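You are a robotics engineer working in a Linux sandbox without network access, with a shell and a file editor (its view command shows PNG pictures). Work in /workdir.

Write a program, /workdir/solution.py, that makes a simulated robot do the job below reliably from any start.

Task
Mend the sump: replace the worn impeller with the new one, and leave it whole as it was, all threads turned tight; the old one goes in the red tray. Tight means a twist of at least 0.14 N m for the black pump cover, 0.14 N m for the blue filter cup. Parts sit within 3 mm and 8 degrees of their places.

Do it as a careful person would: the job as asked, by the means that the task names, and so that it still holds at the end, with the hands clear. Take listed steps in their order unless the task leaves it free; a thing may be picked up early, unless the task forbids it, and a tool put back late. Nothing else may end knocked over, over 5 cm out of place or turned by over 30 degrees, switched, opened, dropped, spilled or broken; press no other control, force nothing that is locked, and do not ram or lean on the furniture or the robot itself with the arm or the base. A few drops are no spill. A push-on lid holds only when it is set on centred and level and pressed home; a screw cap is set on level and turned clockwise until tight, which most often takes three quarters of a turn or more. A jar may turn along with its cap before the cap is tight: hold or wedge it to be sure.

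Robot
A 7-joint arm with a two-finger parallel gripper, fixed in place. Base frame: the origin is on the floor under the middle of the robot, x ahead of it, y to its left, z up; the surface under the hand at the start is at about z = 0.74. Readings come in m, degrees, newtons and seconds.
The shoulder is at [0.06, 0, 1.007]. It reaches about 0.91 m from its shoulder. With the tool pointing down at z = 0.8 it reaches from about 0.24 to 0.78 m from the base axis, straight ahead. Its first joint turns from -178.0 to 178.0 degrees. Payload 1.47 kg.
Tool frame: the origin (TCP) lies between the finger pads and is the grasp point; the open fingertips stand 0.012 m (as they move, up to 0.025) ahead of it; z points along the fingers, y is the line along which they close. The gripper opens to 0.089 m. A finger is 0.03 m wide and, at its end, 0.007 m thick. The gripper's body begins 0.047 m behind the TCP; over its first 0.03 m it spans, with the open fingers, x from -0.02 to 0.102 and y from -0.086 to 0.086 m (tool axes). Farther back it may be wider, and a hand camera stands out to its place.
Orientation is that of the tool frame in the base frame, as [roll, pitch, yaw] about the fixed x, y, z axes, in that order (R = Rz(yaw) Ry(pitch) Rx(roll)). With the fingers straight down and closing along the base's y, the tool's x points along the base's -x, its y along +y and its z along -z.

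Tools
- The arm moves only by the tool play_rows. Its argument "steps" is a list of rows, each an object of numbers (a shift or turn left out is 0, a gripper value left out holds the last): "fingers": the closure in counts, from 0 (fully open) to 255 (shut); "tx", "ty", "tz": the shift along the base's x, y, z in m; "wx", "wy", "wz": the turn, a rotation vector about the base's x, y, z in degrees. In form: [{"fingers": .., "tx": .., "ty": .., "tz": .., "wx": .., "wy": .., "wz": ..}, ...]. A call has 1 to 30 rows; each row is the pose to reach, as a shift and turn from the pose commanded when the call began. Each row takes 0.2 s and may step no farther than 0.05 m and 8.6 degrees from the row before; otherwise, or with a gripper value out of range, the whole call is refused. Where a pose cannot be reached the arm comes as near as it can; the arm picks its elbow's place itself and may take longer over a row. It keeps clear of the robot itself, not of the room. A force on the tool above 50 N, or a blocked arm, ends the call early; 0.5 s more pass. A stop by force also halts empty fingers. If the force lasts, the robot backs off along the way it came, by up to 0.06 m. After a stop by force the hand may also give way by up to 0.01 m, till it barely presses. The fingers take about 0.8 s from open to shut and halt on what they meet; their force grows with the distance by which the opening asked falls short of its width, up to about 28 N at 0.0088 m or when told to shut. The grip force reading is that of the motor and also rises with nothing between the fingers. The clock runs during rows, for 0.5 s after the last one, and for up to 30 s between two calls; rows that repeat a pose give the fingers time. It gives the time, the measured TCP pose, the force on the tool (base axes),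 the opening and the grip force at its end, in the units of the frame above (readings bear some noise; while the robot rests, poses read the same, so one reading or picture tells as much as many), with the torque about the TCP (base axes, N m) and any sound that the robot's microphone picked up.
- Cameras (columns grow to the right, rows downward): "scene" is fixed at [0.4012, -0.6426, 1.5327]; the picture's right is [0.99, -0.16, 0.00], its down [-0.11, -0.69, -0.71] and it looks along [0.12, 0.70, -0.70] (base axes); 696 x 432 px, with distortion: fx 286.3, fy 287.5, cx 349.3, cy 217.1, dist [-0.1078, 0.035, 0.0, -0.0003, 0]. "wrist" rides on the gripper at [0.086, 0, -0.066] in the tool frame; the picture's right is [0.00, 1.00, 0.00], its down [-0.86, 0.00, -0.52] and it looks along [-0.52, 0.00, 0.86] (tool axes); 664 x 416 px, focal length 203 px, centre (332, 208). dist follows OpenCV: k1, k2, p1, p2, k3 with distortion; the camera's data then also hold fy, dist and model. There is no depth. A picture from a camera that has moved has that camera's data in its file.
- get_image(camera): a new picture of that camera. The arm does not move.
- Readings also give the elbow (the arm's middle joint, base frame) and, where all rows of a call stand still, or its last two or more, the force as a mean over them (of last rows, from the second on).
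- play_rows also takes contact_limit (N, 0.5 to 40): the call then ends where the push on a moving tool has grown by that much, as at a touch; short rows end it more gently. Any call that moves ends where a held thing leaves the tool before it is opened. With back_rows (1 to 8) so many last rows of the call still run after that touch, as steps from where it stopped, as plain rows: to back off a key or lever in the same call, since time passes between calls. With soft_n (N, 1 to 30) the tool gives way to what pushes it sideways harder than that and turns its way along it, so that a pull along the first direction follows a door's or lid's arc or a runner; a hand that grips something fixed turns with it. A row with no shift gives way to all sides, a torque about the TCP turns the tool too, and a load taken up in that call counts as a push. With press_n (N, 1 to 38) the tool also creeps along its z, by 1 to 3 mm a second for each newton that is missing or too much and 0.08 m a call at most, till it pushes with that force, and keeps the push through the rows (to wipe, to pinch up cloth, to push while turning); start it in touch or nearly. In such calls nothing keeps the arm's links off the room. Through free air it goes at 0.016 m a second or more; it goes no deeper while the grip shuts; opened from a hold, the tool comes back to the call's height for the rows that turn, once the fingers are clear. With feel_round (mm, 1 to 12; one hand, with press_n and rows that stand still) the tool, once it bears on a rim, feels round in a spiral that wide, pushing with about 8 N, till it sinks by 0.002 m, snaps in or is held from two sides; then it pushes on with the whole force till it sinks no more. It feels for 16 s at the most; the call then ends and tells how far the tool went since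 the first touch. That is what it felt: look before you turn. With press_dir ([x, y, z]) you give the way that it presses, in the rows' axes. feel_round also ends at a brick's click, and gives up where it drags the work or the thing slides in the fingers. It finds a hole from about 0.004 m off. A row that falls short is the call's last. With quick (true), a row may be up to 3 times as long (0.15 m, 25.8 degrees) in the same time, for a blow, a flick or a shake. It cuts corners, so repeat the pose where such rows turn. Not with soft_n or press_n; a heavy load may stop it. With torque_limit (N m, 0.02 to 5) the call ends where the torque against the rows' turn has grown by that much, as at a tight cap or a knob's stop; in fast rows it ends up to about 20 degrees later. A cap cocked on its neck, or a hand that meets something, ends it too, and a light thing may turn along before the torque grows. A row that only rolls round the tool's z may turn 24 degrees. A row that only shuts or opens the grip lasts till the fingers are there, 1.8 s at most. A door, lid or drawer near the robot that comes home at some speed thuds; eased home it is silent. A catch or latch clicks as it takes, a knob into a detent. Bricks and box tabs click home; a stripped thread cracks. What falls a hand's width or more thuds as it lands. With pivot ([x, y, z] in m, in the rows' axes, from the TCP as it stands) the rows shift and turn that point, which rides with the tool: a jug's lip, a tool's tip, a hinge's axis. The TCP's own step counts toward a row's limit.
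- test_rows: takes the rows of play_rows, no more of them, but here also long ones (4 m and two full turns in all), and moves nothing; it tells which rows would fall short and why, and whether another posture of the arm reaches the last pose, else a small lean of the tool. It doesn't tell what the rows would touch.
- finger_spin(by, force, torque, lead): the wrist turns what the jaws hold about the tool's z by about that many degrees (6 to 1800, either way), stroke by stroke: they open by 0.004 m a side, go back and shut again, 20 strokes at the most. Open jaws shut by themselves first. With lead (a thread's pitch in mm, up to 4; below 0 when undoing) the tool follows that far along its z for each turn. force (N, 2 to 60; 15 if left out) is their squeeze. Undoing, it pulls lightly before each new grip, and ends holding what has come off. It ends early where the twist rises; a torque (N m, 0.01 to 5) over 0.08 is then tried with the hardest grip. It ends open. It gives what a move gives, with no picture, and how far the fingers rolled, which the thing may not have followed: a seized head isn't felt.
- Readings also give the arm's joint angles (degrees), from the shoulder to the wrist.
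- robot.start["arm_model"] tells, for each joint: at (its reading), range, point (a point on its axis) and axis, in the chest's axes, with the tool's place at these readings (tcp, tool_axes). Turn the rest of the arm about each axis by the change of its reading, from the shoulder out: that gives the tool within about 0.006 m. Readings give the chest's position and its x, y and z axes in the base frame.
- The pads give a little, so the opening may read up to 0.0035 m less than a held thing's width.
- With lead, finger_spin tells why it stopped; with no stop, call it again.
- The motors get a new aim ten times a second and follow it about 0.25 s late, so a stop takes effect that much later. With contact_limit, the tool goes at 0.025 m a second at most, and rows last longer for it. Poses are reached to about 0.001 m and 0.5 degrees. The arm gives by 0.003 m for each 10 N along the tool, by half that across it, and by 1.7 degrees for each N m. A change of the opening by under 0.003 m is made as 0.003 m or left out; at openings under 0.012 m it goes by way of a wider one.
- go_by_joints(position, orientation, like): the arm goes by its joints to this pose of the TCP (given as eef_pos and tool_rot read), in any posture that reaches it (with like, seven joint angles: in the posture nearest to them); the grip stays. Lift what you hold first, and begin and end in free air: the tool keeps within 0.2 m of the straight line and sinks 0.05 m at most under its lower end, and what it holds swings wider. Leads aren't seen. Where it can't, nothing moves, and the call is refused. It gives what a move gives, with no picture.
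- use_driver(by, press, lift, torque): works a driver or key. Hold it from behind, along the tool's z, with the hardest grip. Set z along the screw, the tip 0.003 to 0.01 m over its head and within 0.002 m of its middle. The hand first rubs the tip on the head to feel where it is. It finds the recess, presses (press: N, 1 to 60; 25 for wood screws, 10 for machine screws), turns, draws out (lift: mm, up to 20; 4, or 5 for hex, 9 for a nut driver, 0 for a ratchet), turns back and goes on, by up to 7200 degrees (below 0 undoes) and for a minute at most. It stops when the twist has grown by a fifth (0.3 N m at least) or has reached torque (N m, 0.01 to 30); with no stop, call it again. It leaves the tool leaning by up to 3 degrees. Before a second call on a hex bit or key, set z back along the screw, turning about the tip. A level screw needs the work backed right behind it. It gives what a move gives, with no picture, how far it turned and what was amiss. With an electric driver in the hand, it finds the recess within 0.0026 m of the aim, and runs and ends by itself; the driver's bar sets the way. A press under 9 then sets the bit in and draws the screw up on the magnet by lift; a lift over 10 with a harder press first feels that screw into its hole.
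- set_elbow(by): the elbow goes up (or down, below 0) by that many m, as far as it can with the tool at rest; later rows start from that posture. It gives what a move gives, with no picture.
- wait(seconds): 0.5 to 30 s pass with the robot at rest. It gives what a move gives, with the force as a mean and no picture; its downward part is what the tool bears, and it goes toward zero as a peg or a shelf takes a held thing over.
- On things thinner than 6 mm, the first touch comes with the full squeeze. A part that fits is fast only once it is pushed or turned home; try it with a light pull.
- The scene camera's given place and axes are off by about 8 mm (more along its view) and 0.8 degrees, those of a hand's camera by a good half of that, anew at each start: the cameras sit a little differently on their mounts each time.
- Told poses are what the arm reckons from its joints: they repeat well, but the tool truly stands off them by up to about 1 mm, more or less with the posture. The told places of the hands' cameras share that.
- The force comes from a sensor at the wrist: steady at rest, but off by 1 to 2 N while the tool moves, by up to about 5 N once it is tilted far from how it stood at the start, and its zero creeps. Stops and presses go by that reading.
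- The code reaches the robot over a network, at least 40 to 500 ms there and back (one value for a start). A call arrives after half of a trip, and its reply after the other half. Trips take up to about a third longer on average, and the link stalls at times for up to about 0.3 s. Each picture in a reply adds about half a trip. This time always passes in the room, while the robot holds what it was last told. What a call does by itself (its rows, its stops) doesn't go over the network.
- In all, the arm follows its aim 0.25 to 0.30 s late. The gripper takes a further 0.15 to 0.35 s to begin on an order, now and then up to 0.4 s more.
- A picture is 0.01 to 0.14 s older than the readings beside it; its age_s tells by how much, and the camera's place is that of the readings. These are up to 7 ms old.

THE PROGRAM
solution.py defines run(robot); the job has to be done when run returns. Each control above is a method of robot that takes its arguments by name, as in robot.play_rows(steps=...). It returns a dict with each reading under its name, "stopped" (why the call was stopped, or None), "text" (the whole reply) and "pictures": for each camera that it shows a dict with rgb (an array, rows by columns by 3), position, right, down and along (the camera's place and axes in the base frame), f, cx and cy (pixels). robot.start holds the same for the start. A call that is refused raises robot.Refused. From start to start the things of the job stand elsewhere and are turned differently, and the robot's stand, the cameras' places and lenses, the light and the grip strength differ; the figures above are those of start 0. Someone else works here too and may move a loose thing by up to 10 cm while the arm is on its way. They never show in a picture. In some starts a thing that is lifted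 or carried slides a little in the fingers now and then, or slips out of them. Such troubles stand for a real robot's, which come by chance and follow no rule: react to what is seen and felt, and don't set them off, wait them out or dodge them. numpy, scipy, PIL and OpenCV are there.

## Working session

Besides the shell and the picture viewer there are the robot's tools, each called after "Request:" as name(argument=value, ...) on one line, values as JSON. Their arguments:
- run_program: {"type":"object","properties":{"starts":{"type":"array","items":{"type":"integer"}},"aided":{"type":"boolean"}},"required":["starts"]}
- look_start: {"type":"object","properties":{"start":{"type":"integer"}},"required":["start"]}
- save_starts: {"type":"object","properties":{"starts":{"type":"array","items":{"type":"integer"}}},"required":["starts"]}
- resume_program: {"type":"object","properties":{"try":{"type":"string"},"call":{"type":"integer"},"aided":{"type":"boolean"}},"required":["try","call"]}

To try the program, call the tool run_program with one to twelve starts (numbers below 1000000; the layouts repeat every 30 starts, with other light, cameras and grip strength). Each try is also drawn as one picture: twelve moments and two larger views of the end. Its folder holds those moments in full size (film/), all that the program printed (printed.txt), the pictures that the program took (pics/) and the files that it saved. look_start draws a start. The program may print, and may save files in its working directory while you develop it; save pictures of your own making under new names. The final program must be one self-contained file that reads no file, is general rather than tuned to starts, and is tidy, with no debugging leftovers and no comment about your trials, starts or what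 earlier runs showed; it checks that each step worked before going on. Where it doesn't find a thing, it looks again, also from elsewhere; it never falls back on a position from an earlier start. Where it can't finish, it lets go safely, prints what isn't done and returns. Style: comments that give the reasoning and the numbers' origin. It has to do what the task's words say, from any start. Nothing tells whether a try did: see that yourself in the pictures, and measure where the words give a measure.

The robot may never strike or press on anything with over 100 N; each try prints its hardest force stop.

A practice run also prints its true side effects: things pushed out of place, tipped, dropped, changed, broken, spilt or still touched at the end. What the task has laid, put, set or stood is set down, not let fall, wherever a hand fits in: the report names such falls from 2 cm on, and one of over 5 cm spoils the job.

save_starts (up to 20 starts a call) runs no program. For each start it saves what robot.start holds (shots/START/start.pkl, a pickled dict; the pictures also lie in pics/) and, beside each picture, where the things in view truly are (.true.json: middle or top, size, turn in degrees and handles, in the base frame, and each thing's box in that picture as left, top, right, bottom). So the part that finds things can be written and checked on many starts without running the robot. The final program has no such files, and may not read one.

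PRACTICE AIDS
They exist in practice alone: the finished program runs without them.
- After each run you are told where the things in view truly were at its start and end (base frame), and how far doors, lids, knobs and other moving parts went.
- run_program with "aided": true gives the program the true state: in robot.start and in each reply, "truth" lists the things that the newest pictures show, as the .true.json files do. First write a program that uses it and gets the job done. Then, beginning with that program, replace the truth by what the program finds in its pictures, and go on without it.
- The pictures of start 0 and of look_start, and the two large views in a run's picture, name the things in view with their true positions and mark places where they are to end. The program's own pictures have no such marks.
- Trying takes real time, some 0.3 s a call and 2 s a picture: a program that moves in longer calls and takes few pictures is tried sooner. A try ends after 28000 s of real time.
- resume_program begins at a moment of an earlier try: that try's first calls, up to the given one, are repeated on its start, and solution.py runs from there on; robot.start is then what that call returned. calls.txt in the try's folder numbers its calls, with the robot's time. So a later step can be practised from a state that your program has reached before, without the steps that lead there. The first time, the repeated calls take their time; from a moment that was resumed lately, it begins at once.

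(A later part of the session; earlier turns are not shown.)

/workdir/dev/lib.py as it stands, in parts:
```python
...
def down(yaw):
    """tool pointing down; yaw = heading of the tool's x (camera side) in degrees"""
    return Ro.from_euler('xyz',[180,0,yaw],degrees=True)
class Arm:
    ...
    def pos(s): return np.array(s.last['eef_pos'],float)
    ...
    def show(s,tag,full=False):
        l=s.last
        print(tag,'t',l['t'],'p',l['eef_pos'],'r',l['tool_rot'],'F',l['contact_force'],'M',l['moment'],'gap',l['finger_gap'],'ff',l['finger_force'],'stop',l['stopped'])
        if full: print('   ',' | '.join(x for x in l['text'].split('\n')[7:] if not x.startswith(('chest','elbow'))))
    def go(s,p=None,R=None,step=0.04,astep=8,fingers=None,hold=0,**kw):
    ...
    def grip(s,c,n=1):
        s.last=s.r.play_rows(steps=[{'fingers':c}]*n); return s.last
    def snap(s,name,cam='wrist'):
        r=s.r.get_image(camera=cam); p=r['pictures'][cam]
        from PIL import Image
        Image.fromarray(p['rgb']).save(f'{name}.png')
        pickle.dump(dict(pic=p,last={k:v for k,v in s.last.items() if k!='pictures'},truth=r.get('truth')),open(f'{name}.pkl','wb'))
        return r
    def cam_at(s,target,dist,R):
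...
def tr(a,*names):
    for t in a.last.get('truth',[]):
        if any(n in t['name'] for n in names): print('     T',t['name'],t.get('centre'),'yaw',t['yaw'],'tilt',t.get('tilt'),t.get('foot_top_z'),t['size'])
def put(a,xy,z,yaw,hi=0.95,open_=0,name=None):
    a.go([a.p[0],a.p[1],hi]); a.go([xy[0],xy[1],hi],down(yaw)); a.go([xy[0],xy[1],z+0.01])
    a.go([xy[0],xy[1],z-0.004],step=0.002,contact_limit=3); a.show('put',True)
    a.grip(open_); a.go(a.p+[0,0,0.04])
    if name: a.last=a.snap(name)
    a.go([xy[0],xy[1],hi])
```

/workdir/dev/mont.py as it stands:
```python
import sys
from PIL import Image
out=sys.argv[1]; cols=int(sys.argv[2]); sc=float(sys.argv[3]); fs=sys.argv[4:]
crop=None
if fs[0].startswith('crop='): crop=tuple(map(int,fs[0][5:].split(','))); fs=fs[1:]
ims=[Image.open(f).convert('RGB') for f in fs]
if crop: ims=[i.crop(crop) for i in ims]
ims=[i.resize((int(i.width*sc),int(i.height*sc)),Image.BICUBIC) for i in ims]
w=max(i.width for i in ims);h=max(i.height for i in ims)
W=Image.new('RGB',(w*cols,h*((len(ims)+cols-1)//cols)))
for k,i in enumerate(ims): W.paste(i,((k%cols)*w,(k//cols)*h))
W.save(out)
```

```bash
cd /workdir; head -8 runs/007_start4/printed.txt; tail -3 runs/007_start4/calls.txt; cat > dev/e4.py <<'E'
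def run(robot):
    a=Arm(robot); ys=-0.06; Y=-90
    a.last=robot.get_image(camera='wrist')
    free=False; tot=250
    for st in range(4):
        z=a.pos[2]; a.grip(180); a.go([0.584,ys,z+0.02])
        for k in range(2): a.go(R=Ro.from_euler('z',-90,degrees=True)*a.R,astep=20)
        a.go([0.584,ys,z]); a.grip(255); a.show('re')
        for k in range(9):
            a.go(a.p+[0,0,0.004*20/360+(0.001 if k==0 else 0)],R=Ro.from_euler('z',20,degrees=True)*a.R,hold=2); tot+=20
            a.go(a.p+[0,0,0.002],hold=2); a.show(f'un{tot}'); tr(a,'cup')
            if a.last['contact_force'][2]>-1.5: free=True;break
            a.go(a.p+[0,0,-0.002])
        if free: break
    a.snap('c1')
    for k in range(4):
        a.go(a.p+[0,0,0.005],hold=2); a.show('up'); tr(a,'cup')
    a.go([0.584,ys,0.93]); a.snap('c2')
    a.go([0.584,ys,0.95],down(-90));a.snap('c3')
    put(a,(0.52,ys+0.30),0.809,Y,open_=150,name='cup_put'); tr(a,'cup')
    a.go([0.584,ys,0.95]); a.grip(0); a.go([0.584,ys,0.89]); a.snap('hole')
    a.go([0.65,ys,0.95]); a.grip(60); a.go([0.65,ys,0.92]); a.snap('scr')
    a.go([0.65,ys,0.85]); a.go([0.65,ys,0.835],contact_limit=3); a.show('scr',True);
    a.go(a.p+[0,0,0.002]); a.grip(255); a.show('scr'); a.last=a.snap('scr2')
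    for k in range(4):
        a.go(a.p+[0,0,0.005],hold=2); a.show('up'); tr(a,'screen')
    a.go([0.65,ys,0.95]); a.snap('scr3')
    put(a,(0.48,ys-0.2),0.767,Y,open_=60,name='scr_put'); tr(a,'screen')
    a.grip(0)
    a.go([0.65,ys,0.95]); a.go([0.65,ys,0.91]); a.snap('cov0')
    a.go([0.60,ys,0.91],down(180)); a.last=a.snap('cov1'); tr(a,'')
E
cat dev/lib.py dev/e4.py > solution.py
```

```text
un t 132.8 p [0.5835, -0.0603, 0.845] r [179.9, 0.0, -85.4] F [0.7, 0.5, 0.3] M [-0.03, 0.01, -0.23] gap 0.012 ff 27.6 stop None
     T blue filter cup [0.584, -0.06, 0.805] yaw -86.0 tilt 0 [0.776, 0.834] [0.054, 0.054, 0.058]
un t 134.1 p [0.5835, -0.0602, 0.8451] r [179.9, 0.0, -80.2] F [0.3, 0.2, 0.0] M [-0.01, 0.01, -0.19] gap 0.012 ff 27.9 stop None
     T blue filter cup [0.584, -0.06, 0.805] yaw -80.0 tilt 0 [0.776, 0.834] [0.054, 0.054, 0.058]
un t 135.9 p [0.5835, -0.0602, 0.8453] r [179.9, 0.1, -59.9] F [0.0, 0.0, 0.0] M [-0.02, 0.01, 0.0] gap 0.012 ff 27.8 stop None
     T blue filter cup [0.584, -0.06, 0.805] yaw -60.0 tilt 0 [0.776, 0.834] [0.054, 0.054, 0.058]
un t 137.7 p [0.5835, -0.0603, 0.8455] r [179.9, 0.1, -40.0] F [-1.0, 0.2, 2.5] M [-0.03, 0.01, -0.03] gap 0.012 ff 28.0 stop None
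     T blue filter cup [0.584, -0.06, 0.806] yaw -40.0 tilt 0 [0.777, 0.835] [0.054, 0.054, 0.058]
107 158.7 s play_rows
108 159.8 s play_rows
109 160.0 s get_image
```

Request:
resume_program(try="007_start4", call=109, aided=true)

```text
start 4: the program crashed; ended at 161 s after 1 calls; force stops 0; side effects: sump cup is still touched; picture: runs/008_start4/film.png
truly, at the start (base frame, m): new impeller middle [0.607, -0.344, 0.752], turned 100.0 degrees; steel screen middle [0.65, -0.06, 0.821], turned -90.0 degrees; yellow bearing ring middle [0.65, -0.06, 0.85], turned -90.0 degrees; grey spray arm middle [0.65, -0.06, 0.864], turned -90.0 degrees; black pump cover middle [0.65, -0.06, 0.83], turned -90.0 degrees; blue filter cup middle [0.584, -0.06, 0.805], turned -90.0 degrees; red hub cap middle [0.65, -0.06, 0.882], turned -90.0 degrees; sump tray top [0.76, 0.24, 0.744], turned -90.0 degrees
truly, at the end (base frame, m): new impeller middle [0.607, -0.344, 0.752], turned 100.0 degrees; steel screen middle [0.65, -0.06, 0.821], turned -90.0 degrees; grey spray arm middle [0.36, 0.14, 0.748], turned -90.0 degrees; black pump cover middle [0.65, -0.06, 0.83], turned -90.0 degrees; blue filter cup middle [0.584, -0.06, 0.808], turned 160.0 degrees; red hub cap middle [0.501, 0.08, 0.748], turned -90.0 degrees; sump tray top [0.76, 0.24, 0.744], turned -90.0 degrees; red tray middle [0.76, 0.24, 0.752], turned -90.0 degrees; sump leaflet middle [0.855, -0.393, 0.873], turned -98.0 degrees
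Traceback (most recent call last):
  File "solution.py", line 66, in run
    z=a.pos[2]; a.grip(180); a.go([0.584,ys,z+0.02])
      ^^^^^
  File "solution.py", line 12, in pos
    def pos(s): return np.array(s.last['eef_pos'],float)
                                ~~~~~~^^^^^^^^^^^
KeyError: 'eef_pos'
```

```bash
cd /workdir; sed -i 's/a.last=a.snap/a.snap/g; s/a.last=robot.get_image(camera=.wrist.)/a.snap("first")/' dev/lib.py dev/e4.py; sed -i "s/^        return r$/        s.last['truth']=r.get('truth',[]); return r/" dev/lib.py; cat dev/lib.py dev/e4.py > solution.py
```

```text
(no output)
```

Request:
resume_program(try="007_start4", call=108, aided=true)

```text
start 4: the program ran to its end; ended at 262 s after 74 calls; force stops 0; side effects: none; picture: runs/009_start4/film.png
truly, at the start (base frame, m): new impeller middle [0.607, -0.344, 0.752], turned 100.0 degrees; steel screen middle [0.65, -0.06, 0.821], turned -90.0 degrees; yellow bearing ring middle [0.65, -0.06, 0.85], turned -90.0 degrees; grey spray arm middle [0.65, -0.06, 0.864], turned -90.0 degrees; black pump cover middle [0.65, -0.06, 0.83], turned -90.0 degrees; blue filter cup middle [0.584, -0.06, 0.805], turned -90.0 degrees; red hub cap middle [0.65, -0.06, 0.882], turned -90.0 degrees; sump tray top [0.76, 0.24, 0.744], turned -90.0 degrees
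truly, at the end (base frame, m): new impeller middle [0.607, -0.344, 0.752], turned 100.0 degrees; steel screen middle [0.649, -0.06, 0.821], turned -91.0 degrees; yellow bearing ring middle [0.501, 0.16, 0.746], turned -90.0 degrees; grey spray arm middle [0.36, 0.14, 0.748], turned -90.0 degrees; black pump cover middle [0.65, -0.06, 0.83], turned -90.0 degrees; blue filter cup middle [0.52, 0.241, 0.769], turned 35.0 degrees; red hub cap middle [0.501, 0.08, 0.748], turned -90.0 degrees; sump tray top [0.76, 0.24, 0.744], turned -90.0 degrees; red tray middle [0.76, 0.24, 0.752], turned -90.0 degrees; sump leaflet middle [0.855, -0.393, 0.873], turned -98.0 degrees
t of reach, approached as far as the arm can: row 1 (row 1: joint 7 at its end (1 is at the shoulder); short by 0.027 m and 0.0 degrees)
joints allo
REACH out of reach, approached as far as the arm can: row 1 (row 1: joint 7 at its end (1 is at the shoulder); short by 0.029 m and 7.0 degrees)
joints allo
REACH out of reach, approached as far as the arm can: row 1 (row 1: joint 7 at its end (1 is at the shoulder); short by 0.023 m and 1.0 degrees)
joints allo
REACH out of reach, approached as far as the arm can: row 12 (row 12: joint 7 at its end (1 is at the shoulder); short by 0.004 m and 1.0 degrees)
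joints al
put t 250.4 p [0.5784, -0.0815, 0.9285] r [179.6, -0.5, -147.8] F [-0.1, 0.1, -0.1] M [-0.02, -0.01, 0.0] gap 0.0 ff 22.4 stop None
    joint angles: [-62.4, 96.2, 120.2, 100.7, -90.4, 121.2, -175.6] | out of reach, approached as far as the arm can: row 12 (row 12: joint 7 at its end (1 is at the shoulder); short by 0.004 m and 1.0 degrees) | joints allow a turn about the tool's z of: [350.0, 0.0]
REACH out of reach, approached as far as the arm can: row 1 (row 1: joint 7 at its end (1 is at the shoulder); short by 0.023 m and 1.0 degrees)
joints allo
     T steel screen [0.649, -0.06, 0.821] yaw -91.0 tilt 0 [0.812, 0.83] [0.19, 0.19, 0.018]
REACH out of reach, approached as far as the arm can: row 1 (row 1: joint 7 at its end (1 is at the shoulder); short by 0.023 m and 0.0 degrees)
joints allo
REACH out of reach, approached as far as the arm can: row 1 (row 1: joint 7 at its end (1 is at the shoulder); short by 0.022 m and 1.0 degrees)
joints allo
     T new impeller [0.607, -0.344, 0.752] yaw 100.0 tilt 0 [0.74, 0.765] [0.054, 0.054, 0.025]
     T steel screen [0.649, -0.06, 0.821] yaw -91.0 tilt 0 [0.812, 0.83] [0.19, 0.19, 0.018]
     T yellow bearing ring [0.501, 0.16, 0.746] yaw -90.0 tilt 0 [0.74, 0.752] [0.036, 0.036, 0.012]
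     T grey spray arm [0.36, 0.14, 0.748] yaw -90.0 tilt 0 [0.74, 0.756] [0.324, 0.047, 0.016]
     T black pump cover [0.65, -0.06, 0.83] yaw -90.0 tilt 0 [0.776, 0.884] [0.082, 0.082, 0.108]
     T blue filter cup [0.52, 0.241, 0.769] yaw 35.0 tilt 0 [0.74, 0.798] [0.054, 0.054, 0.058]
     T red hub cap [0.501, 0.08, 0.748] yaw -90.0 tilt 0 [0.74, 0.757] [0.026, 0.026, 0.017]
     T sump tray None yaw -90.0 tilt None None [0.114, 0.094]
     T red tray [0.76, 0.24, 0.752] yaw -90.0 tilt 0 [0.74, 0.765] [0.12, 0.1, 0.025]
     T sump leaflet [0.855, -0.393, 0.873] yaw -98.0 tilt 0 [0.74, 1.005] [0.42, 0.193, 0.265]
```

```bash
cd /workdir/runs/009_start4; head -36 printed.txt | cut -c1-170; grep -n . calls.txt | sed -n '108,150p' | cut -d: -f2 | tr '\n' ';'
```

```text
re t 169.2 p [0.5833, -0.0604, 0.8475] r [-179.9, 0.0, -19.8] F [-0.2, -0.1, 0.0] M [-0.02, 0.01, 0.0] gap 0.012 ff 28.5 stop None
un270 t 173.2 p [0.5832, -0.0606, 0.8477] r [-179.9, 0.0, 0.0] F [2.6, -0.4, -7.7] M [-0.01, -0.09, 0.03] gap 0.012 ff 27.5 stop None
     T blue filter cup [0.584, -0.06, 0.808] yaw -180.0 tilt 0 [0.779, 0.837] [0.054, 0.054, 0.058]
un290 t 177.4 p [0.5833, -0.0606, 0.8479] r [-179.9, 0.0, 19.8] F [2.2, -2.7, -7.8] M [-0.06, -0.07, -0.02] gap 0.012 ff 27.4 stop None
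     T blue filter cup [0.584, -0.06, 0.808] yaw -160.0 tilt 0 [0.779, 0.837] [0.054, 0.054, 0.058]
un310 t 181.6 p [0.5833, -0.0608, 0.8482] r [-180.0, 0.1, 40.2] F [2.1, -2.5, -7.8] M [-0.02, -0.11, -0.02] gap 0.012 ff 28.1 stop None
     T blue filter cup [0.584, -0.06, 0.809] yaw -140.0 tilt 0 [0.78, 0.838] [0.054, 0.054, 0.058]
un330 t 185.7 p [0.5834, -0.0609, 0.8484] r [180.0, 0.1, 60.1] F [2.5, -3.0, -8.3] M [-0.04, -0.1, -0.02] gap 0.012 ff 27.7 stop None
     T blue filter cup [0.584, -0.06, 0.809] yaw -120.0 tilt 0 [0.78, 0.838] [0.054, 0.054, 0.058]
un350 t 190.0 p [0.5835, -0.0609, 0.8486] r [180.0, 0.0, 79.8] F [2.8, -2.7, -8.4] M [-0.07, -0.08, -0.01] gap 0.012 ff 28.2 stop None
     T blue filter cup [0.584, -0.06, 0.809] yaw -100.0 tilt 0 [0.78, 0.838] [0.054, 0.054, 0.058]
un370 t 194.9 p [0.5834, -0.06, 0.8522] r [180.0, 0.2, 99.9] F [-0.1, 0.1, -0.3] M [-0.03, 0.0, 0.0] gap 0.012 ff 27.7 stop None
     T blue filter cup [0.584, -0.06, 0.813] yaw -80.0 tilt 0 [0.783, 0.842] [0.054, 0.054, 0.058]
up t 197.0 p [0.5834, -0.0601, 0.8572] r [180.0, 0.2, 99.9] F [-0.1, 0.1, -0.4] M [-0.02, 0.0, 0.0] gap 0.012 ff 27.6 stop None
     T blue filter cup [0.584, -0.06, 0.817] yaw -80.0 tilt 0 [0.788, 0.847] [0.054, 0.054, 0.058]
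up t 198.3 p [0.583, -0.0601, 0.8621] r [180.0, 0.2, 99.9] F [0.1, 0.1, -0.6] M [-0.03, 0.02, 0.0] gap 0.012 ff 27.4 stop None
     T blue filter cup [0.583, -0.06, 0.823] yaw -80.0 tilt 0 [0.793, 0.852] [0.054, 0.054, 0.058]
up t 199.7 p [0.5832, -0.0599, 0.8669] r [180.0, 0.2, 99.9] F [-0.2, -0.1, -0.4] M [-0.01, -0.01, 0.0] gap 0.012 ff 28.2 stop None
     T blue filter cup [0.583, -0.06, 0.827] yaw -80.0 tilt 0 [0.798, 0.856] [0.054, 0.054, 0.058]
up t 201.1 p [0.5828, -0.06, 0.8721] r [180.0, 0.2, 99.9] F [0.0, 0.2, -0.5] M [-0.04, 0.01, -0.01] gap 0.012 ff 27.7 stop None
     T blue filter cup [0.583, -0.06, 0.832] yaw -80.0 tilt 0 [0.803, 0.862] [0.054, 0.054, 0.058]
REACH out of reach, approached as far as the arm can: row 16 (row 16: joint 7 at its end (1 is at the shoulder); short by 0.001 m and 9.0 degrees)
joints al
REACH out of reach, approached as far as the arm can: row 1 (row 1: joint 7 at its end (1 is at the shoulder); short by 0.035 m and 7.0 degrees)
joints allo
put t 216.2 p [0.52, 0.2403, 0.8092] r [179.8, 0.1, -145.3] F [-0.1, 0.3, 0.2] M [-0.02, 0.0, -0.01] gap 0.012 ff 28.0 stop stopped in row 8: the force on the tool change
    joint angles: [-35.8, 98.6, 102.5, 110.1, -93.8, 104.4, -141.7] | joints allow a turn about the tool's z of: [320.0, -30.0] | stopped in row 8: the force on the tool 
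     T blue filter cup [0.52, 0.241, 0.769] yaw 35.0 tilt 0 [0.74, 0.798] [0.054, 0.054, 0.058]
REACH out of reach, approached as far as the arm can: row 1 (row 1: joint 7 at its end (1 is at the shoulder); short by 0.008 m and 0.0 degrees)
joints allo
REACH out of reach, approached as far as the arm can: row 1 (row 1: joint 7 at its end (1 is at the shoulder); short by 0.034 m and 0.0 degrees)
joints allo
REACH out of reach, approached as far as the arm can: row 1 (row 1: joint 7 at its end (1 is at the shoulder); short by 0.032 m and 0.0 degrees)
joints allo
REACH out of reach, approached as far as the arm can: row 1 (row 1: joint 7 at its end (1 is at the shoulder); short by 0.031 m and 0.0 degrees)
joints allo
108 159.8 s play_rows;109 160.0 s get_image;110 161.9 s play_rows;111 162.9 s play_rows;112 164.8 s play_rows;113 166.6 s play_rows;114 167.6 s play_rows;115 169.2 s play_rows;116 171.8 s play_rows;117 173.2 s play_rows;118 174.2 s play_rows;119 176.0 s play_rows;120 177.4 s play_rows;121 178.4 s play_rows;122 180.2 s play_rows;123 181.6 s play_rows;124 182.6 s play_rows;125 184.3 s play_rows;126 185.7 s play_rows;127 186.7 s play_rows;128 188.6 s play_rows;129 190.0 s play_rows;130 190.9 s play_rows;131 193.5 s play_rows;132 194.9 s play_rows;133 195.2 s get_image;134 197.0 s play_rows;135 198.3 s play_rows;136 199.7 s play_rows;137 201.1 s play_rows;138 202.3 s play_rows;139 202.6 s get_image;140 207.7 s play_rows;141 207.9 s get_image;142 210.1 s play_rows;143 211.1 s play_rows;144 213.7 s play_rows;145 216.2 s play_rows;146 217.6 s play_rows;147 218.8 s play_rows;148 219.1 s get_image;149 220.8 s play_rows;150 223.8 s play_rows;
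```

```bash
cd /workdir; cat >> dev/lib.py <<'E'
def uyaw(a):
    j=a.last['joint angles']; x=a.R.apply([1,0,0]); y=np.degrees(np.arctan2(x[1],x[0]))
    guess=np.degrees(np.arctan2(a.p[1],a.p[0]-0.06))-j[6]
    return y+360*round((guess-y)/360)
def turn(a,yaw,astep=20,**kw):
    y0=uyaw(a); n=int(np.ceil(abs(yaw-y0)/150+1e-6))
    for i in range(1,n+1): a.go(R=down(y0+(yaw-y0)*i/n),astep=astep,**kw)
E
cat > dev/e5.py <<'E'
def run(robot):
    a=Arm(robot); ys=-0.06; Y=-90
    a.go([0.584,ys,0.95]); a.snap('c2'); turn(a,-90,8);a.snap('c3')
    put(a,(0.52,ys+0.30),0.809,Y,open_=150,name='cup_put'); tr(a,'cup')
    a.go([0.584,ys,0.95]); a.grip(0); a.go([0.584,ys,0.89]); a.snap('hole')
    a.go([0.584,ys,0.95]); a.go([0.65,ys,0.95]); a.grip(60); a.go([0.65,ys,0.92]); a.snap('scr')
    a.go([0.65,ys,0.85]); a.go([0.65,ys,0.828],contact_limit=3); a.show('scr',True);
    a.go([0.65,ys,0.842]); a.grip(255); a.show('scr'); a.snap('scr2')
    for k in range(4):
        a.go(a.p+[0,0,0.005],hold=2); a.show('up'); tr(a,'screen')
    a.go([0.65,ys,0.95]); a.snap('scr3')
    put(a,(0.46,ys-0.2),0.77,Y,open_=60,name='scr_put'); tr(a,'screen')
    a.grip(0)
    a.go([0.65,ys,0.95]); a.go([0.65,ys,0.91]); a.snap('cov0')
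    a.go([0.60,ys,0.91]);turn(a,-170); a.snap('cov1'); tr(a,'cover','screen')
    a.go([0.56,ys,0.87]); a.snap('cov2'); a.go([0.60,ys,0.93]); turn(a,-90); a.go([0.65,ys,0.93])
E
cat dev/lib.py dev/e5.py > solution.py
```

```text
(no output)
```

Request:
resume_program(try="009_start4", call=137, aided=true)

```text
start 4: the program ran to its end; ended at 277 s after 53 calls; force stops 0; side effects: none; picture: runs/010_start4/film.png
truly, at the start (base frame, m): new impeller middle [0.607, -0.344, 0.752], turned 100.0 degrees; steel screen middle [0.65, -0.06, 0.821], turned -90.0 degrees; yellow bearing ring middle [0.65, -0.06, 0.85], turned -90.0 degrees; grey spray arm middle [0.65, -0.06, 0.864], turned -90.0 degrees; black pump cover middle [0.65, -0.06, 0.83], turned -90.0 degrees; blue filter cup middle [0.584, -0.06, 0.805], turned -90.0 degrees; red hub cap middle [0.65, -0.06, 0.882], turned -90.0 degrees; sump tray top [0.76, 0.24, 0.744], turned -90.0 degrees
truly, at the end (base frame, m): new impeller middle [0.607, -0.344, 0.752], turned 100.0 degrees; steel screen middle [0.461, -0.261, 0.749], turned -91.0 degrees; yellow bearing ring middle [0.501, 0.16, 0.746], turned -90.0 degrees; grey spray arm middle [0.36, 0.14, 0.748], turned -90.0 degrees; black pump cover middle [0.65, -0.06, 0.83], turned -90.0 degrees; blue filter cup middle [0.521, 0.24, 0.769], turned 90.0 degrees; red hub cap middle [0.501, 0.08, 0.748], turned -90.0 degrees; sump tray top [0.76, 0.24, 0.744], turned -90.0 degrees; red tray middle [0.76, 0.24, 0.752], turned -90.0 degrees; sump leaflet middle [0.855, -0.393, 0.873], turned -98.0 degrees
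ilter cup [0.521, 0.24, 0.769] yaw 90.0 tilt 0 [0.74, 0.798] [0.054, 0.054, 0.058]
scr t 237.0 p [0.6496, -0.0599, 0.8367] r [179.9, -0.2, -89.6] F [-1.2, 0.1, 1.0] M [-0.03, -0.09, -0.01] gap 0.068 ff 0.1 stop stopped in row 1: the force on the tool changed by as much as was asked; the commanded pose now lies on the row's line, as far along as the tool got
    joint angles: [-14.8, 31.9, 10.8, 95.9, -7.4, 53.0, 88.5] | joints allow a turn about the tool's z of: [120.0, -290.0] | stopped in row 1: the force on the tool changed by as much as was asked; the commanded pose now lies on the row's line, as far along as the tool got
scr t 240.1 p [0.6499, -0.0597, 0.8419] r [179.9, -0.2, -89.6] F [-0.7, 0.1, 1.1] M [0.02, 0.01, 0.01] gap 0.042 ff 27.8 stop None
up t 242.1 p [0.6497, -0.0599, 0.8464] r [179.8, -0.2, -89.6] F [-0.1, 0.0, -1.1] M [-0.01, -0.01, 0.0] gap 0.042 ff 27.7 stop None
     T steel screen [0.65, -0.06, 0.826] yaw -91.0 tilt 0 [0.817, 0.835] [0.19, 0.19, 0.018]
up t 243.5 p [0.6505, -0.0596, 0.8517] r [179.9, -0.2, -89.6] F [-0.2, 0.0, -1.3] M [0.0, -0.02, -0.01] gap 0.042 ff 27.2 stop None
     T steel screen [0.651, -0.06, 0.831] yaw -91.0 tilt 0 [0.822, 0.84] [0.19, 0.19, 0.018]
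up t 244.9 p [0.65, -0.0595, 0.8567] r [179.9, -0.2, -89.6] F [-0.3, 0.1, -1.3] M [-0.01, -0.03, -0.01] gap 0.042 ff 27.7 stop None
     T steel screen [0.65, -0.06, 0.836] yaw -91.0 tilt 0 [0.827, 0.845] [0.19, 0.19, 0.018]
up t 246.3 p [0.6497, -0.0598, 0.8617] r [179.9, -0.2, -89.6] F [-0.3, 0.0, -1.2] M [-0.01, -0.05, -0.02] gap 0.042 ff 28.0 stop None
     T steel screen [0.65, -0.06, 0.841] yaw -91.0 tilt 0 [0.832, 0.85] [0.19, 0.19, 0.018]
put t 255.7 p [0.4603, -0.2602, 0.77] r [179.9, 0.0, -90.1] F [-0.6, 0.2, -0.2] M [0.02, -0.12, 0.02] gap 0.042 ff 27.5 stop stopped in row 8: the force on the tool changed by as much as was asked; the commanded pose now lies on the row's line, as far along as the tool got
    joint angles: [-34.1, 20.4, 1.0, 126.8, -0.8, 32.8, 57.7] | joints allow a turn about the tool's z of: [160.0, -270.0] | stopped in row 8: the force on the tool changed by as much as was asked; the commanded pose now lies on the row's line, as far along as the tool got
     T steel screen [0.461, -0.261, 0.749] yaw -91.0 tilt 0 [0.74, 0.758] [0.19, 0.19, 0.018]
     T steel screen [0.461, -0.261, 0.749] yaw -91.0 tilt 0 [0.74, 0.758] [0.19, 0.19, 0.018]
     T black pump cover [0.65, -0.06, 0.83] yaw -90.0 tilt 0 [0.776, 0.884] [0.082, 0.082, 0.108]
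```

```bash
cd /workdir/runs/010_start4; tail -1 calls.txt; python3 /workdir/dev/mont.py /tmp/m2.png 3 1.6 crop=170,60,494,350 c2.png hole.png scr.png scr2.png scr3.png scr_put.png cov0.png cov1.png cov2.png
```

```text
190 277.3 s play_rows
```

View /tmp/m2.png

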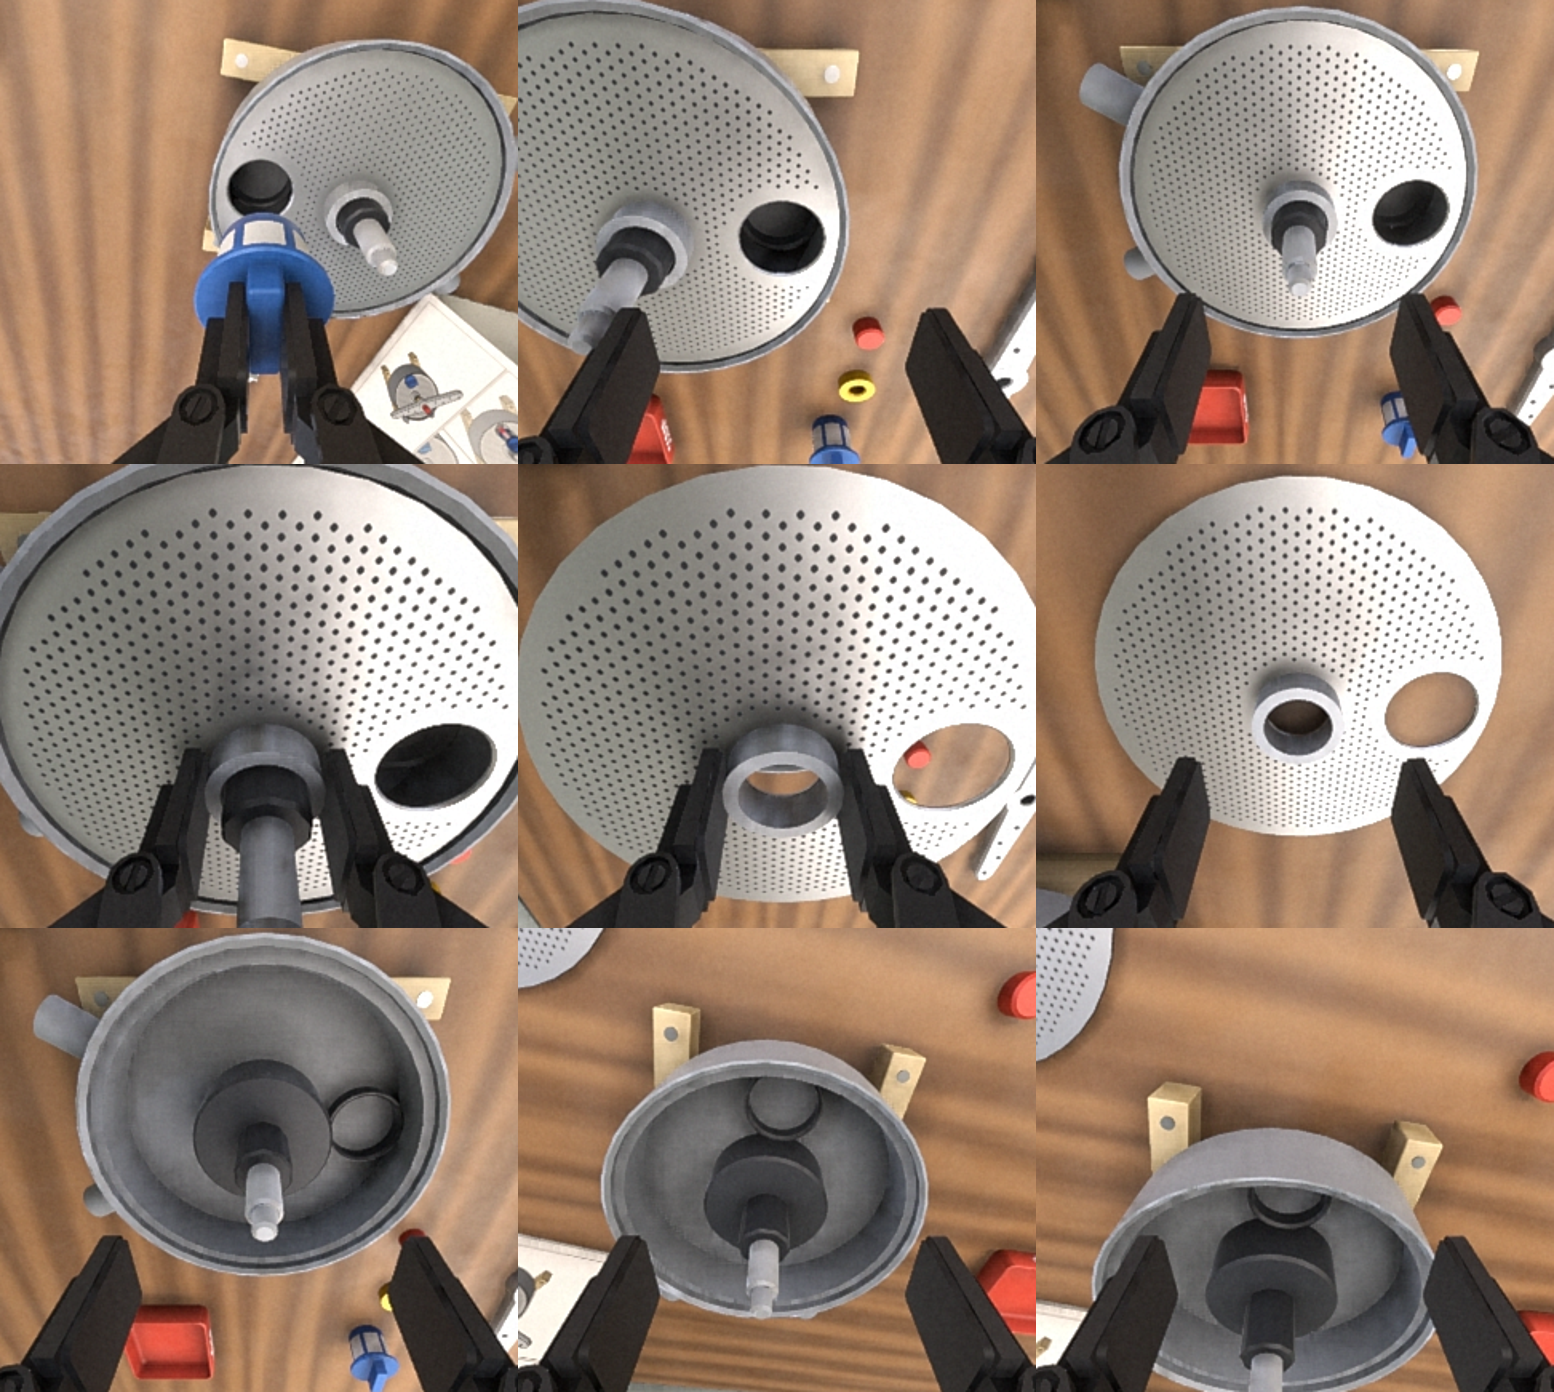

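```bash
cd /workdir; cat > dev/e6.py <<'E'
def run(robot):
    a=Arm(robot); ys=-0.06; Y=-90
    a.snap('first'); turn(a,-150); a.grip(120)
    a.go([0.65,ys,0.86]); a.go([0.65,ys,0.843],contact_limit=3); a.show('dn'); a.grip(255); a.show('g'); a.snap('g0')
    tot=0; free=False
    for st in range(4):
        for k in range(10):
            for j in range(3 if tot==0 else 1):
                d=10 if tot<30 else 30
                a.go(a.p+[0,0,0.004*d/360],R=Ro.from_euler('z',d,degrees=True)*a.R,hold=2); tot+=d
                if tot<=30: a.show('brk')
            if tot>=240:
                a.go(a.p+[0,0,0.002],hold=2); a.show(f'un{tot}'); tr(a,'cover')
                if a.last['contact_force'][2]>-2.5: free=True;break
                a.go(a.p+[0,0,-0.002])
        if free: break
        z=a.pos[2]; a.grip(120); turn(a,-150); a.grip(255); a.show('re')
    for k in range(4):
        a.go(a.p+[0,0,0.005],hold=2); a.show('up'); tr(a,'cover')
    a.go([0.65,ys,0.95]); a.snap('c2'); turn(a,-90,8)
    put(a,(0.62,ys+0.22),0.807,Y,hi=0.96,open_=120,name='cov_put'); tr(a,'cover')
    a.grip(0)
    a.go([0.65,ys,0.95]); a.go([0.65,ys,0.86]); a.snap('w0');  tr(a,'impeller')
    a.grip(150);a.go([0.65,ys,0.825]); a.snap('w1'); a.go([0.65,ys,0.87]); a.go([0.65,ys+0.06,0.87]); a.snap('w2'); a.go([0.65,ys,0.87]); 
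E
cat dev/lib.py dev/e6.py > solution.py
```

```text
(no output)
```

Request:
resume_program(try="010_start4", call=190, aided=true)

```text
start 4: the program ran to its end; ended at 357 s after 46 calls; force stops 4, the hardest at 55 N; side effects: none; picture: runs/011_start4/film.png
truly, at the start (base frame, m): new impeller middle [0.607, -0.344, 0.752], turned 100.0 degrees; steel screen middle [0.65, -0.06, 0.821], turned -90.0 degrees; yellow bearing ring middle [0.65, -0.06, 0.85], turned -90.0 degrees; grey spray arm middle [0.65, -0.06, 0.864], turned -90.0 degrees; black pump cover middle [0.65, -0.06, 0.83], turned -90.0 degrees; blue filter cup middle [0.584, -0.06, 0.805], turned -90.0 degrees; red hub cap middle [0.65, -0.06, 0.882], turned -90.0 degrees; sump tray top [0.76, 0.24, 0.744], turned -90.0 degrees
truly, at the end (base frame, m): new impeller middle [0.607, -0.344, 0.752], turned 100.0 degrees; steel screen middle [0.461, -0.261, 0.749], turned -91.0 degrees; yellow bearing ring middle [0.501, 0.16, 0.746], turned -90.0 degrees; grey spray arm middle [0.36, 0.14, 0.748], turned -90.0 degrees; black pump cover middle [0.65, -0.06, 0.832], turned 68.0 degrees; red hub cap middle [0.501, 0.08, 0.748], turned -90.0 degrees; red tray middle [0.76, 0.24, 0.752], turned -90.0 degrees; sump leaflet middle [0.855, -0.393, 0.873], turned -98.0 degrees
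dn t 283.3 p [0.6493, -0.0594, 0.843] r [-179.8, 0.1, -150.0] F [-0.2, 0.2, 0.2] M [-0.03, -0.03, -0.01] gap 0.0472 ff 0.0 stop None
g t 285.5 p [0.65, -0.0602, 0.8434] r [-179.7, 0.2, -150.0] F [1.4, 0.5, 0.3] M [-0.06, -0.07, -0.02] gap 0.03 ff 27.7 stop None
brk t 287.8 p [0.6499, -0.0602, 0.8435] r [-179.7, 0.2, -140.4] F [0.1, 0.7, 0.5] M [-0.03, -0.01, -0.15] gap 0.03 ff 27.6 stop None
brk t 289.4 p [0.6498, -0.0601, 0.8437] r [-179.7, 0.2, -129.9] F [-0.4, 0.6, 0.2] M [-0.05, -0.04, -0.08] gap 0.03 ff 27.5 stop None
brk t 290.9 p [0.6498, -0.0601, 0.8438] r [-179.8, 0.2, -120.1] F [-0.4, 0.4, 0.2] M [-0.04, -0.03, 0.02] gap 0.03 ff 28.3 stop None
un240 t 306.5 p [0.6497, -0.0608, 0.8462] r [-179.7, 0.3, 89.9] F [0.9, -2.9, -1.5] M [-0.06, -0.04, -0.04] gap 0.03 ff 27.9 stop None
     T black pump cover [0.65, -0.06, 0.833] yaw 150.0 tilt 0 [0.779, 0.887] [0.082, 0.082, 0.108]
up t 307.9 p [0.6497, -0.0608, 0.8462] r [-179.7, 0.3, 89.9] F [5.4, -2.6, -10.1] M [-0.13, -0.17, -0.03] gap 0.03 ff 27.9 stop None
     T black pump cover [0.65, -0.06, 0.833] yaw 150.0 tilt 0 [0.779, 0.887] [0.082, 0.082, 0.108]
up t 309.3 p [0.6496, -0.0609, 0.8462] r [-179.7, 0.3, 89.9] F [9.9, -2.7, -18.5] M [-0.12, -0.31, -0.04] gap 0.03 ff 28.2 stop None
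     T black pump cover [0.65, -0.06, 0.833] yaw 150.0 tilt 0 [0.779, 0.887] [0.082, 0.082, 0.108]
up t 310.7 p [0.6496, -0.0609, 0.8463] r [-179.7, 0.2, 89.9] F [14.6, -2.5, -27.0] M [-0.14, -0.43, -0.05] gap 0.03 ff 27.9 stop None
     T black pump cover [0.65, -0.06, 0.833] yaw 150.0 tilt 0 [0.779, 0.887] [0.082, 0.082, 0.108]
up t 312.1 p [0.6497, -0.0609, 0.8463] r [-179.4, 0.2, 89.9] F [19.5, -2.3, -35.3] M [-0.16, -0.42, -0.04] gap 0.03 ff 28.0 stop None
     T black pump cover [0.65, -0.06, 0.833] yaw 150.0 tilt 0 [0.779, 0.887] [0.082, 0.082, 0.108]
put t 337.4 p [0.6239, 0.1483, 0.8075] r [-179.4, -1.5, -91.0] F [-0.2, 0.1, 0.1] M [-0.02, -0.02, 0.0] gap 0.0 ff 21.2 stop None
    joint angles: [4.9, 32.9, 11.9, 99.8, -10.8, 48.3, 113.2] | joints allow a turn about the tool's z of: [100.0, -320.0] | stops so far: 3, the hardest at 55 N
     T black pump cover [0.65, -0.06, 0.832] yaw 71.0 tilt 0 [0.778, 0.886] [0.082, 0.082, 0.108]
     T new impeller [0.607, -0.344, 0.752] yaw 100.0 tilt 0 [0.74, 0.765] [0.054, 0.054, 0.025]
```

```bash
cd /workdir; python3 - <<'E'
s=open('dev/e6.py').read()
s=s.replace("""                a.go(a.p+[0,0,0.002],hold=2); a.show(f'un{tot}'); tr(a,'cover')
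                if a.last['contact_force'][2]>-2.5: free=True;break
                a.go(a.p+[0,0,-0.002])""","""                z0=a.pos[2]; a.go(a.p+[0,0,0.004],hold=2); a.show(f'un{tot}'); tr(a,'cover')
                if a.pos[2]-z0>0.002: free=True;break
                a.go(a.p+[0,0,-0.004])""").replace('tot>=240','tot>=330').replace("    for k in range(4):\n        a.go(a.p+[0,0,0.005]","    if not free: return\n    for k in range(2):\n        a.go(a.p+[0,0,0.005]")
open('dev/e6.py','w').write(s)
E
cat dev/lib.py dev/e6.py > solution.py
```

```text
(no output)
```

Request:
resume_program(try="010_start4", call=190, aided=true)

```text
start 4: the program ran to its end; ended at 359 s after 53 calls; force stops 0; side effects: none; picture: runs/012_start4/film.png
truly, at the start (base frame, m): new impeller middle [0.607, -0.344, 0.752], turned 100.0 degrees; steel screen middle [0.65, -0.06, 0.821], turned -90.0 degrees; yellow bearing ring middle [0.65, -0.06, 0.85], turned -90.0 degrees; grey spray arm middle [0.65, -0.06, 0.864], turned -90.0 degrees; black pump cover middle [0.65, -0.06, 0.83], turned -90.0 degrees; blue filter cup middle [0.584, -0.06, 0.805], turned -90.0 degrees; red hub cap middle [0.65, -0.06, 0.882], turned -90.0 degrees; sump tray top [0.76, 0.24, 0.744], turned -90.0 degrees
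truly, at the end (base frame, m): new impeller middle [0.607, -0.344, 0.752], turned 100.0 degrees; steel screen middle [0.461, -0.261, 0.749], turned -91.0 degrees; yellow bearing ring middle [0.501, 0.16, 0.746], turned -90.0 degrees; grey spray arm middle [0.36, 0.14, 0.748], turned -90.0 degrees; black pump cover middle [0.62, 0.16, 0.794], turned -90.0 degrees; red hub cap middle [0.501, 0.08, 0.748], turned -90.0 degrees; worn impeller middle [0.65, -0.06, 0.79], turned -90.0 degrees; red tray middle [0.76, 0.24, 0.752], turned -90.0 degrees; sump leaflet middle [0.855, -0.393, 0.873], turned -98.0 degrees
[-0.3, 0.1, 0.2] M [-0.04, -0.04, -0.01] gap 0.0472 ff 0.0 stop None
g t 285.5 p [0.6499, -0.0602, 0.8437] r [-179.7, 0.1, -150.1] F [1.6, -1.7, 0.2] M [-0.06, -0.03, 0.0] gap 0.03 ff 28.3 stop None
brk t 287.8 p [0.6499, -0.0602, 0.8438] r [-179.8, 0.1, -140.2] F [-0.1, -0.1, 0.4] M [-0.02, -0.03, -0.18] gap 0.03 ff 28.5 stop None
brk t 289.4 p [0.6498, -0.0602, 0.844] r [-179.8, 0.1, -130.1] F [-0.1, 0.3, 0.2] M [-0.03, -0.02, -0.11] gap 0.03 ff 28.0 stop None
brk t 290.9 p [0.6498, -0.0601, 0.8441] r [-179.8, 0.1, -120.1] F [-0.3, 0.3, 0.1] M [-0.05, -0.03, 0.01] gap 0.03 ff 27.6 stop None
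re t 317.8 p [0.6501, -0.0601, 0.8463] r [-179.8, 0.1, -150.2] F [0.8, -1.0, 0.1] M [-0.03, -0.03, -0.03] gap 0.03 ff 28.4 stop None
un330 t 321.2 p [0.6498, -0.0599, 0.8467] r [-179.8, 0.1, -119.9] F [3.4, -0.2, -6.3] M [-0.05, -0.13, 0.02] gap 0.03 ff 27.6 stop None
     T black pump cover [0.65, -0.06, 0.834] yaw -120.0 tilt 0 [0.78, 0.888] [0.082, 0.082, 0.108]
un360 t 325.6 p [0.6497, -0.0599, 0.8505] r [-179.9, 0.2, -90.2] F [-0.1, 0.2, -0.8] M [-0.02, -0.01, 0.0] gap 0.03 ff 28.2 stop None
     T black pump cover [0.65, -0.06, 0.838] yaw -90.0 tilt 0 [0.784, 0.892] [0.082, 0.082, 0.108]
up t 327.0 p [0.6497, -0.0601, 0.8561] r [-179.9, 0.2, -90.2] F [-0.1, 0.2, -1.0] M [-0.04, -0.01, -0.01] gap 0.03 ff 28.6 stop None
     T black pump cover [0.65, -0.06, 0.843] yaw -90.0 tilt 0 [0.789, 0.897] [0.082, 0.082, 0.108]
up t 328.5 p [0.6496, -0.06, 0.8608] r [-179.9, 0.2, -90.2] F [-0.2, 0.1, -0.9] M [-0.03, -0.02, -0.01] gap 0.03 ff 28.3 stop None
     T black pump cover [0.65, -0.06, 0.848] yaw -90.0 tilt 0 [0.794, 0.902] [0.082, 0.082, 0.108]
put t 338.5 p [0.6206, 0.1604, 0.8071] r [-179.8, 0.1, -89.8] F [-0.1, 0.3, 0.4] M [-0.01, 0.01, -0.01] gap 0.03 ff 28.1 stop stopped in row 8: the force on the tool changed by as much as was asked; the commanded pose now lies on the row's line, as far along as the tool got
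    joint angles: [1.5, 33.5, 16.8, 99.9, -12.3, 48.3, 113.6] | joints allow a turn about the tool's z of: [100.0, -320.0] | stopped in row 8: the force on the tool changed by as much as was asked; the commanded pose now lies on the row's line, as far along as the tool got
     T black pump cover [0.62, 0.16, 0.794] yaw -90.0 tilt 0 [0.74, 0.848] [0.082, 0.082, 0.108]
     T new impeller [0.607, -0.344, 0.752] yaw 100.0 tilt 0 [0.74, 0.765] [0.054, 0.054, 0.025]
     T worn impeller [0.65, -0.06, 0.79] yaw -90.0 tilt 0 [0.778, 0.803] [0.054, 0.054, 0.025]
```

```bash
cd /workdir/runs/012_start4; tail -1 calls.txt; python3 /workdir/dev/mont.py /tmp/m2.png 3 1.8 crop=190,90,474,350 g0.png c2.png cov_put.png w0.png w1.png w2.png
```

```text
243 358.4 s play_rows
```

View /tmp/m2.png

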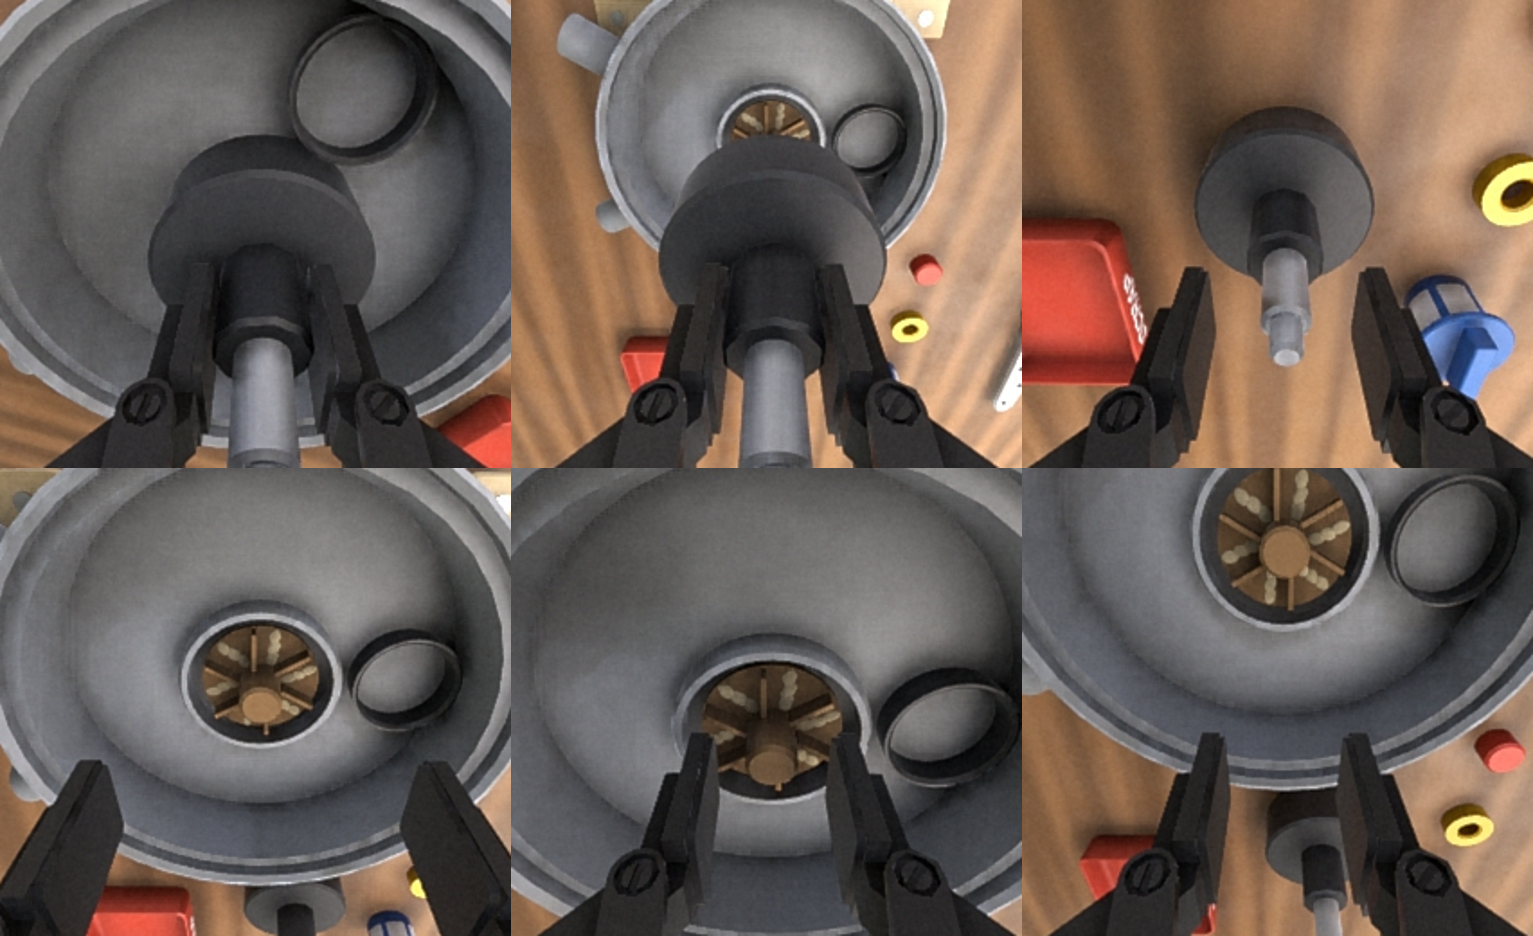

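```bash
cd /workdir; cat > dev/e7.py <<'E'
def run(robot):
    a=Arm(robot); ys=-0.06; Y=-90
    a.snap('first'); a.grip(160)
    a.go([0.65,ys,0.83]); a.go([0.65,ys,0.808],contact_limit=3); a.show('dn'); a.go(a.p+[0,0,0.002]); a.grip(255); a.show('g'); a.snap('g0')
    for k in range(10):
        a.go(a.p+[0,0,0.002],hold=2); a.show('up'); tr(a,'worn')
    a.go([0.65,ys,0.87]); a.snap('u0'); a.go([0.65,ys,0.92]);
    a.go([0.5,ys-0.05,1.05]); R=a.R
    a.go(R=Ro.from_euler('z',-60,degrees=True)*a.R)
    a.go([0.45,ys-0.05,1.05],R)
    a.go([0.62,ys+0.1,0.95]); a.go([0.72,ys+0.22,0.90],Ro.from_rotvec(np.radians(15)*np.array([0.33,-0.94,0]))*R); a.show('tray')
    a.go([0.76,ys+0.3,0.82]); a.show('tray',True); a.snap('tr0')
    a.go([0.76,ys+0.3,0.77],contact_limit=3); a.show('tray',True); tr(a,'worn'); a.grip(150); a.go(a.p+[-0.01,0,0.05]); a.snap('tr1'); tr(a,'worn')
    a.go([0.70,ys+0.22,0.93]); a.go([0.65,ys,0.93],R); a.grip(60); a.go([0.65,ys,0.83]); a.snap('sh0'); 
    a.go([0.65,ys,0.86]); a.go([0.65,ys+0.05,0.86]); a.snap('sh1'); a.go([0.65,ys,0.86]); turn(a,-170); a.go([0.65,ys,0.825]); a.snap('sh2'); a.go([0.65,ys,0.93]); turn(a,-90)
E
cat dev/lib.py dev/e7.py > solution.py
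```

```text
(no output)
```

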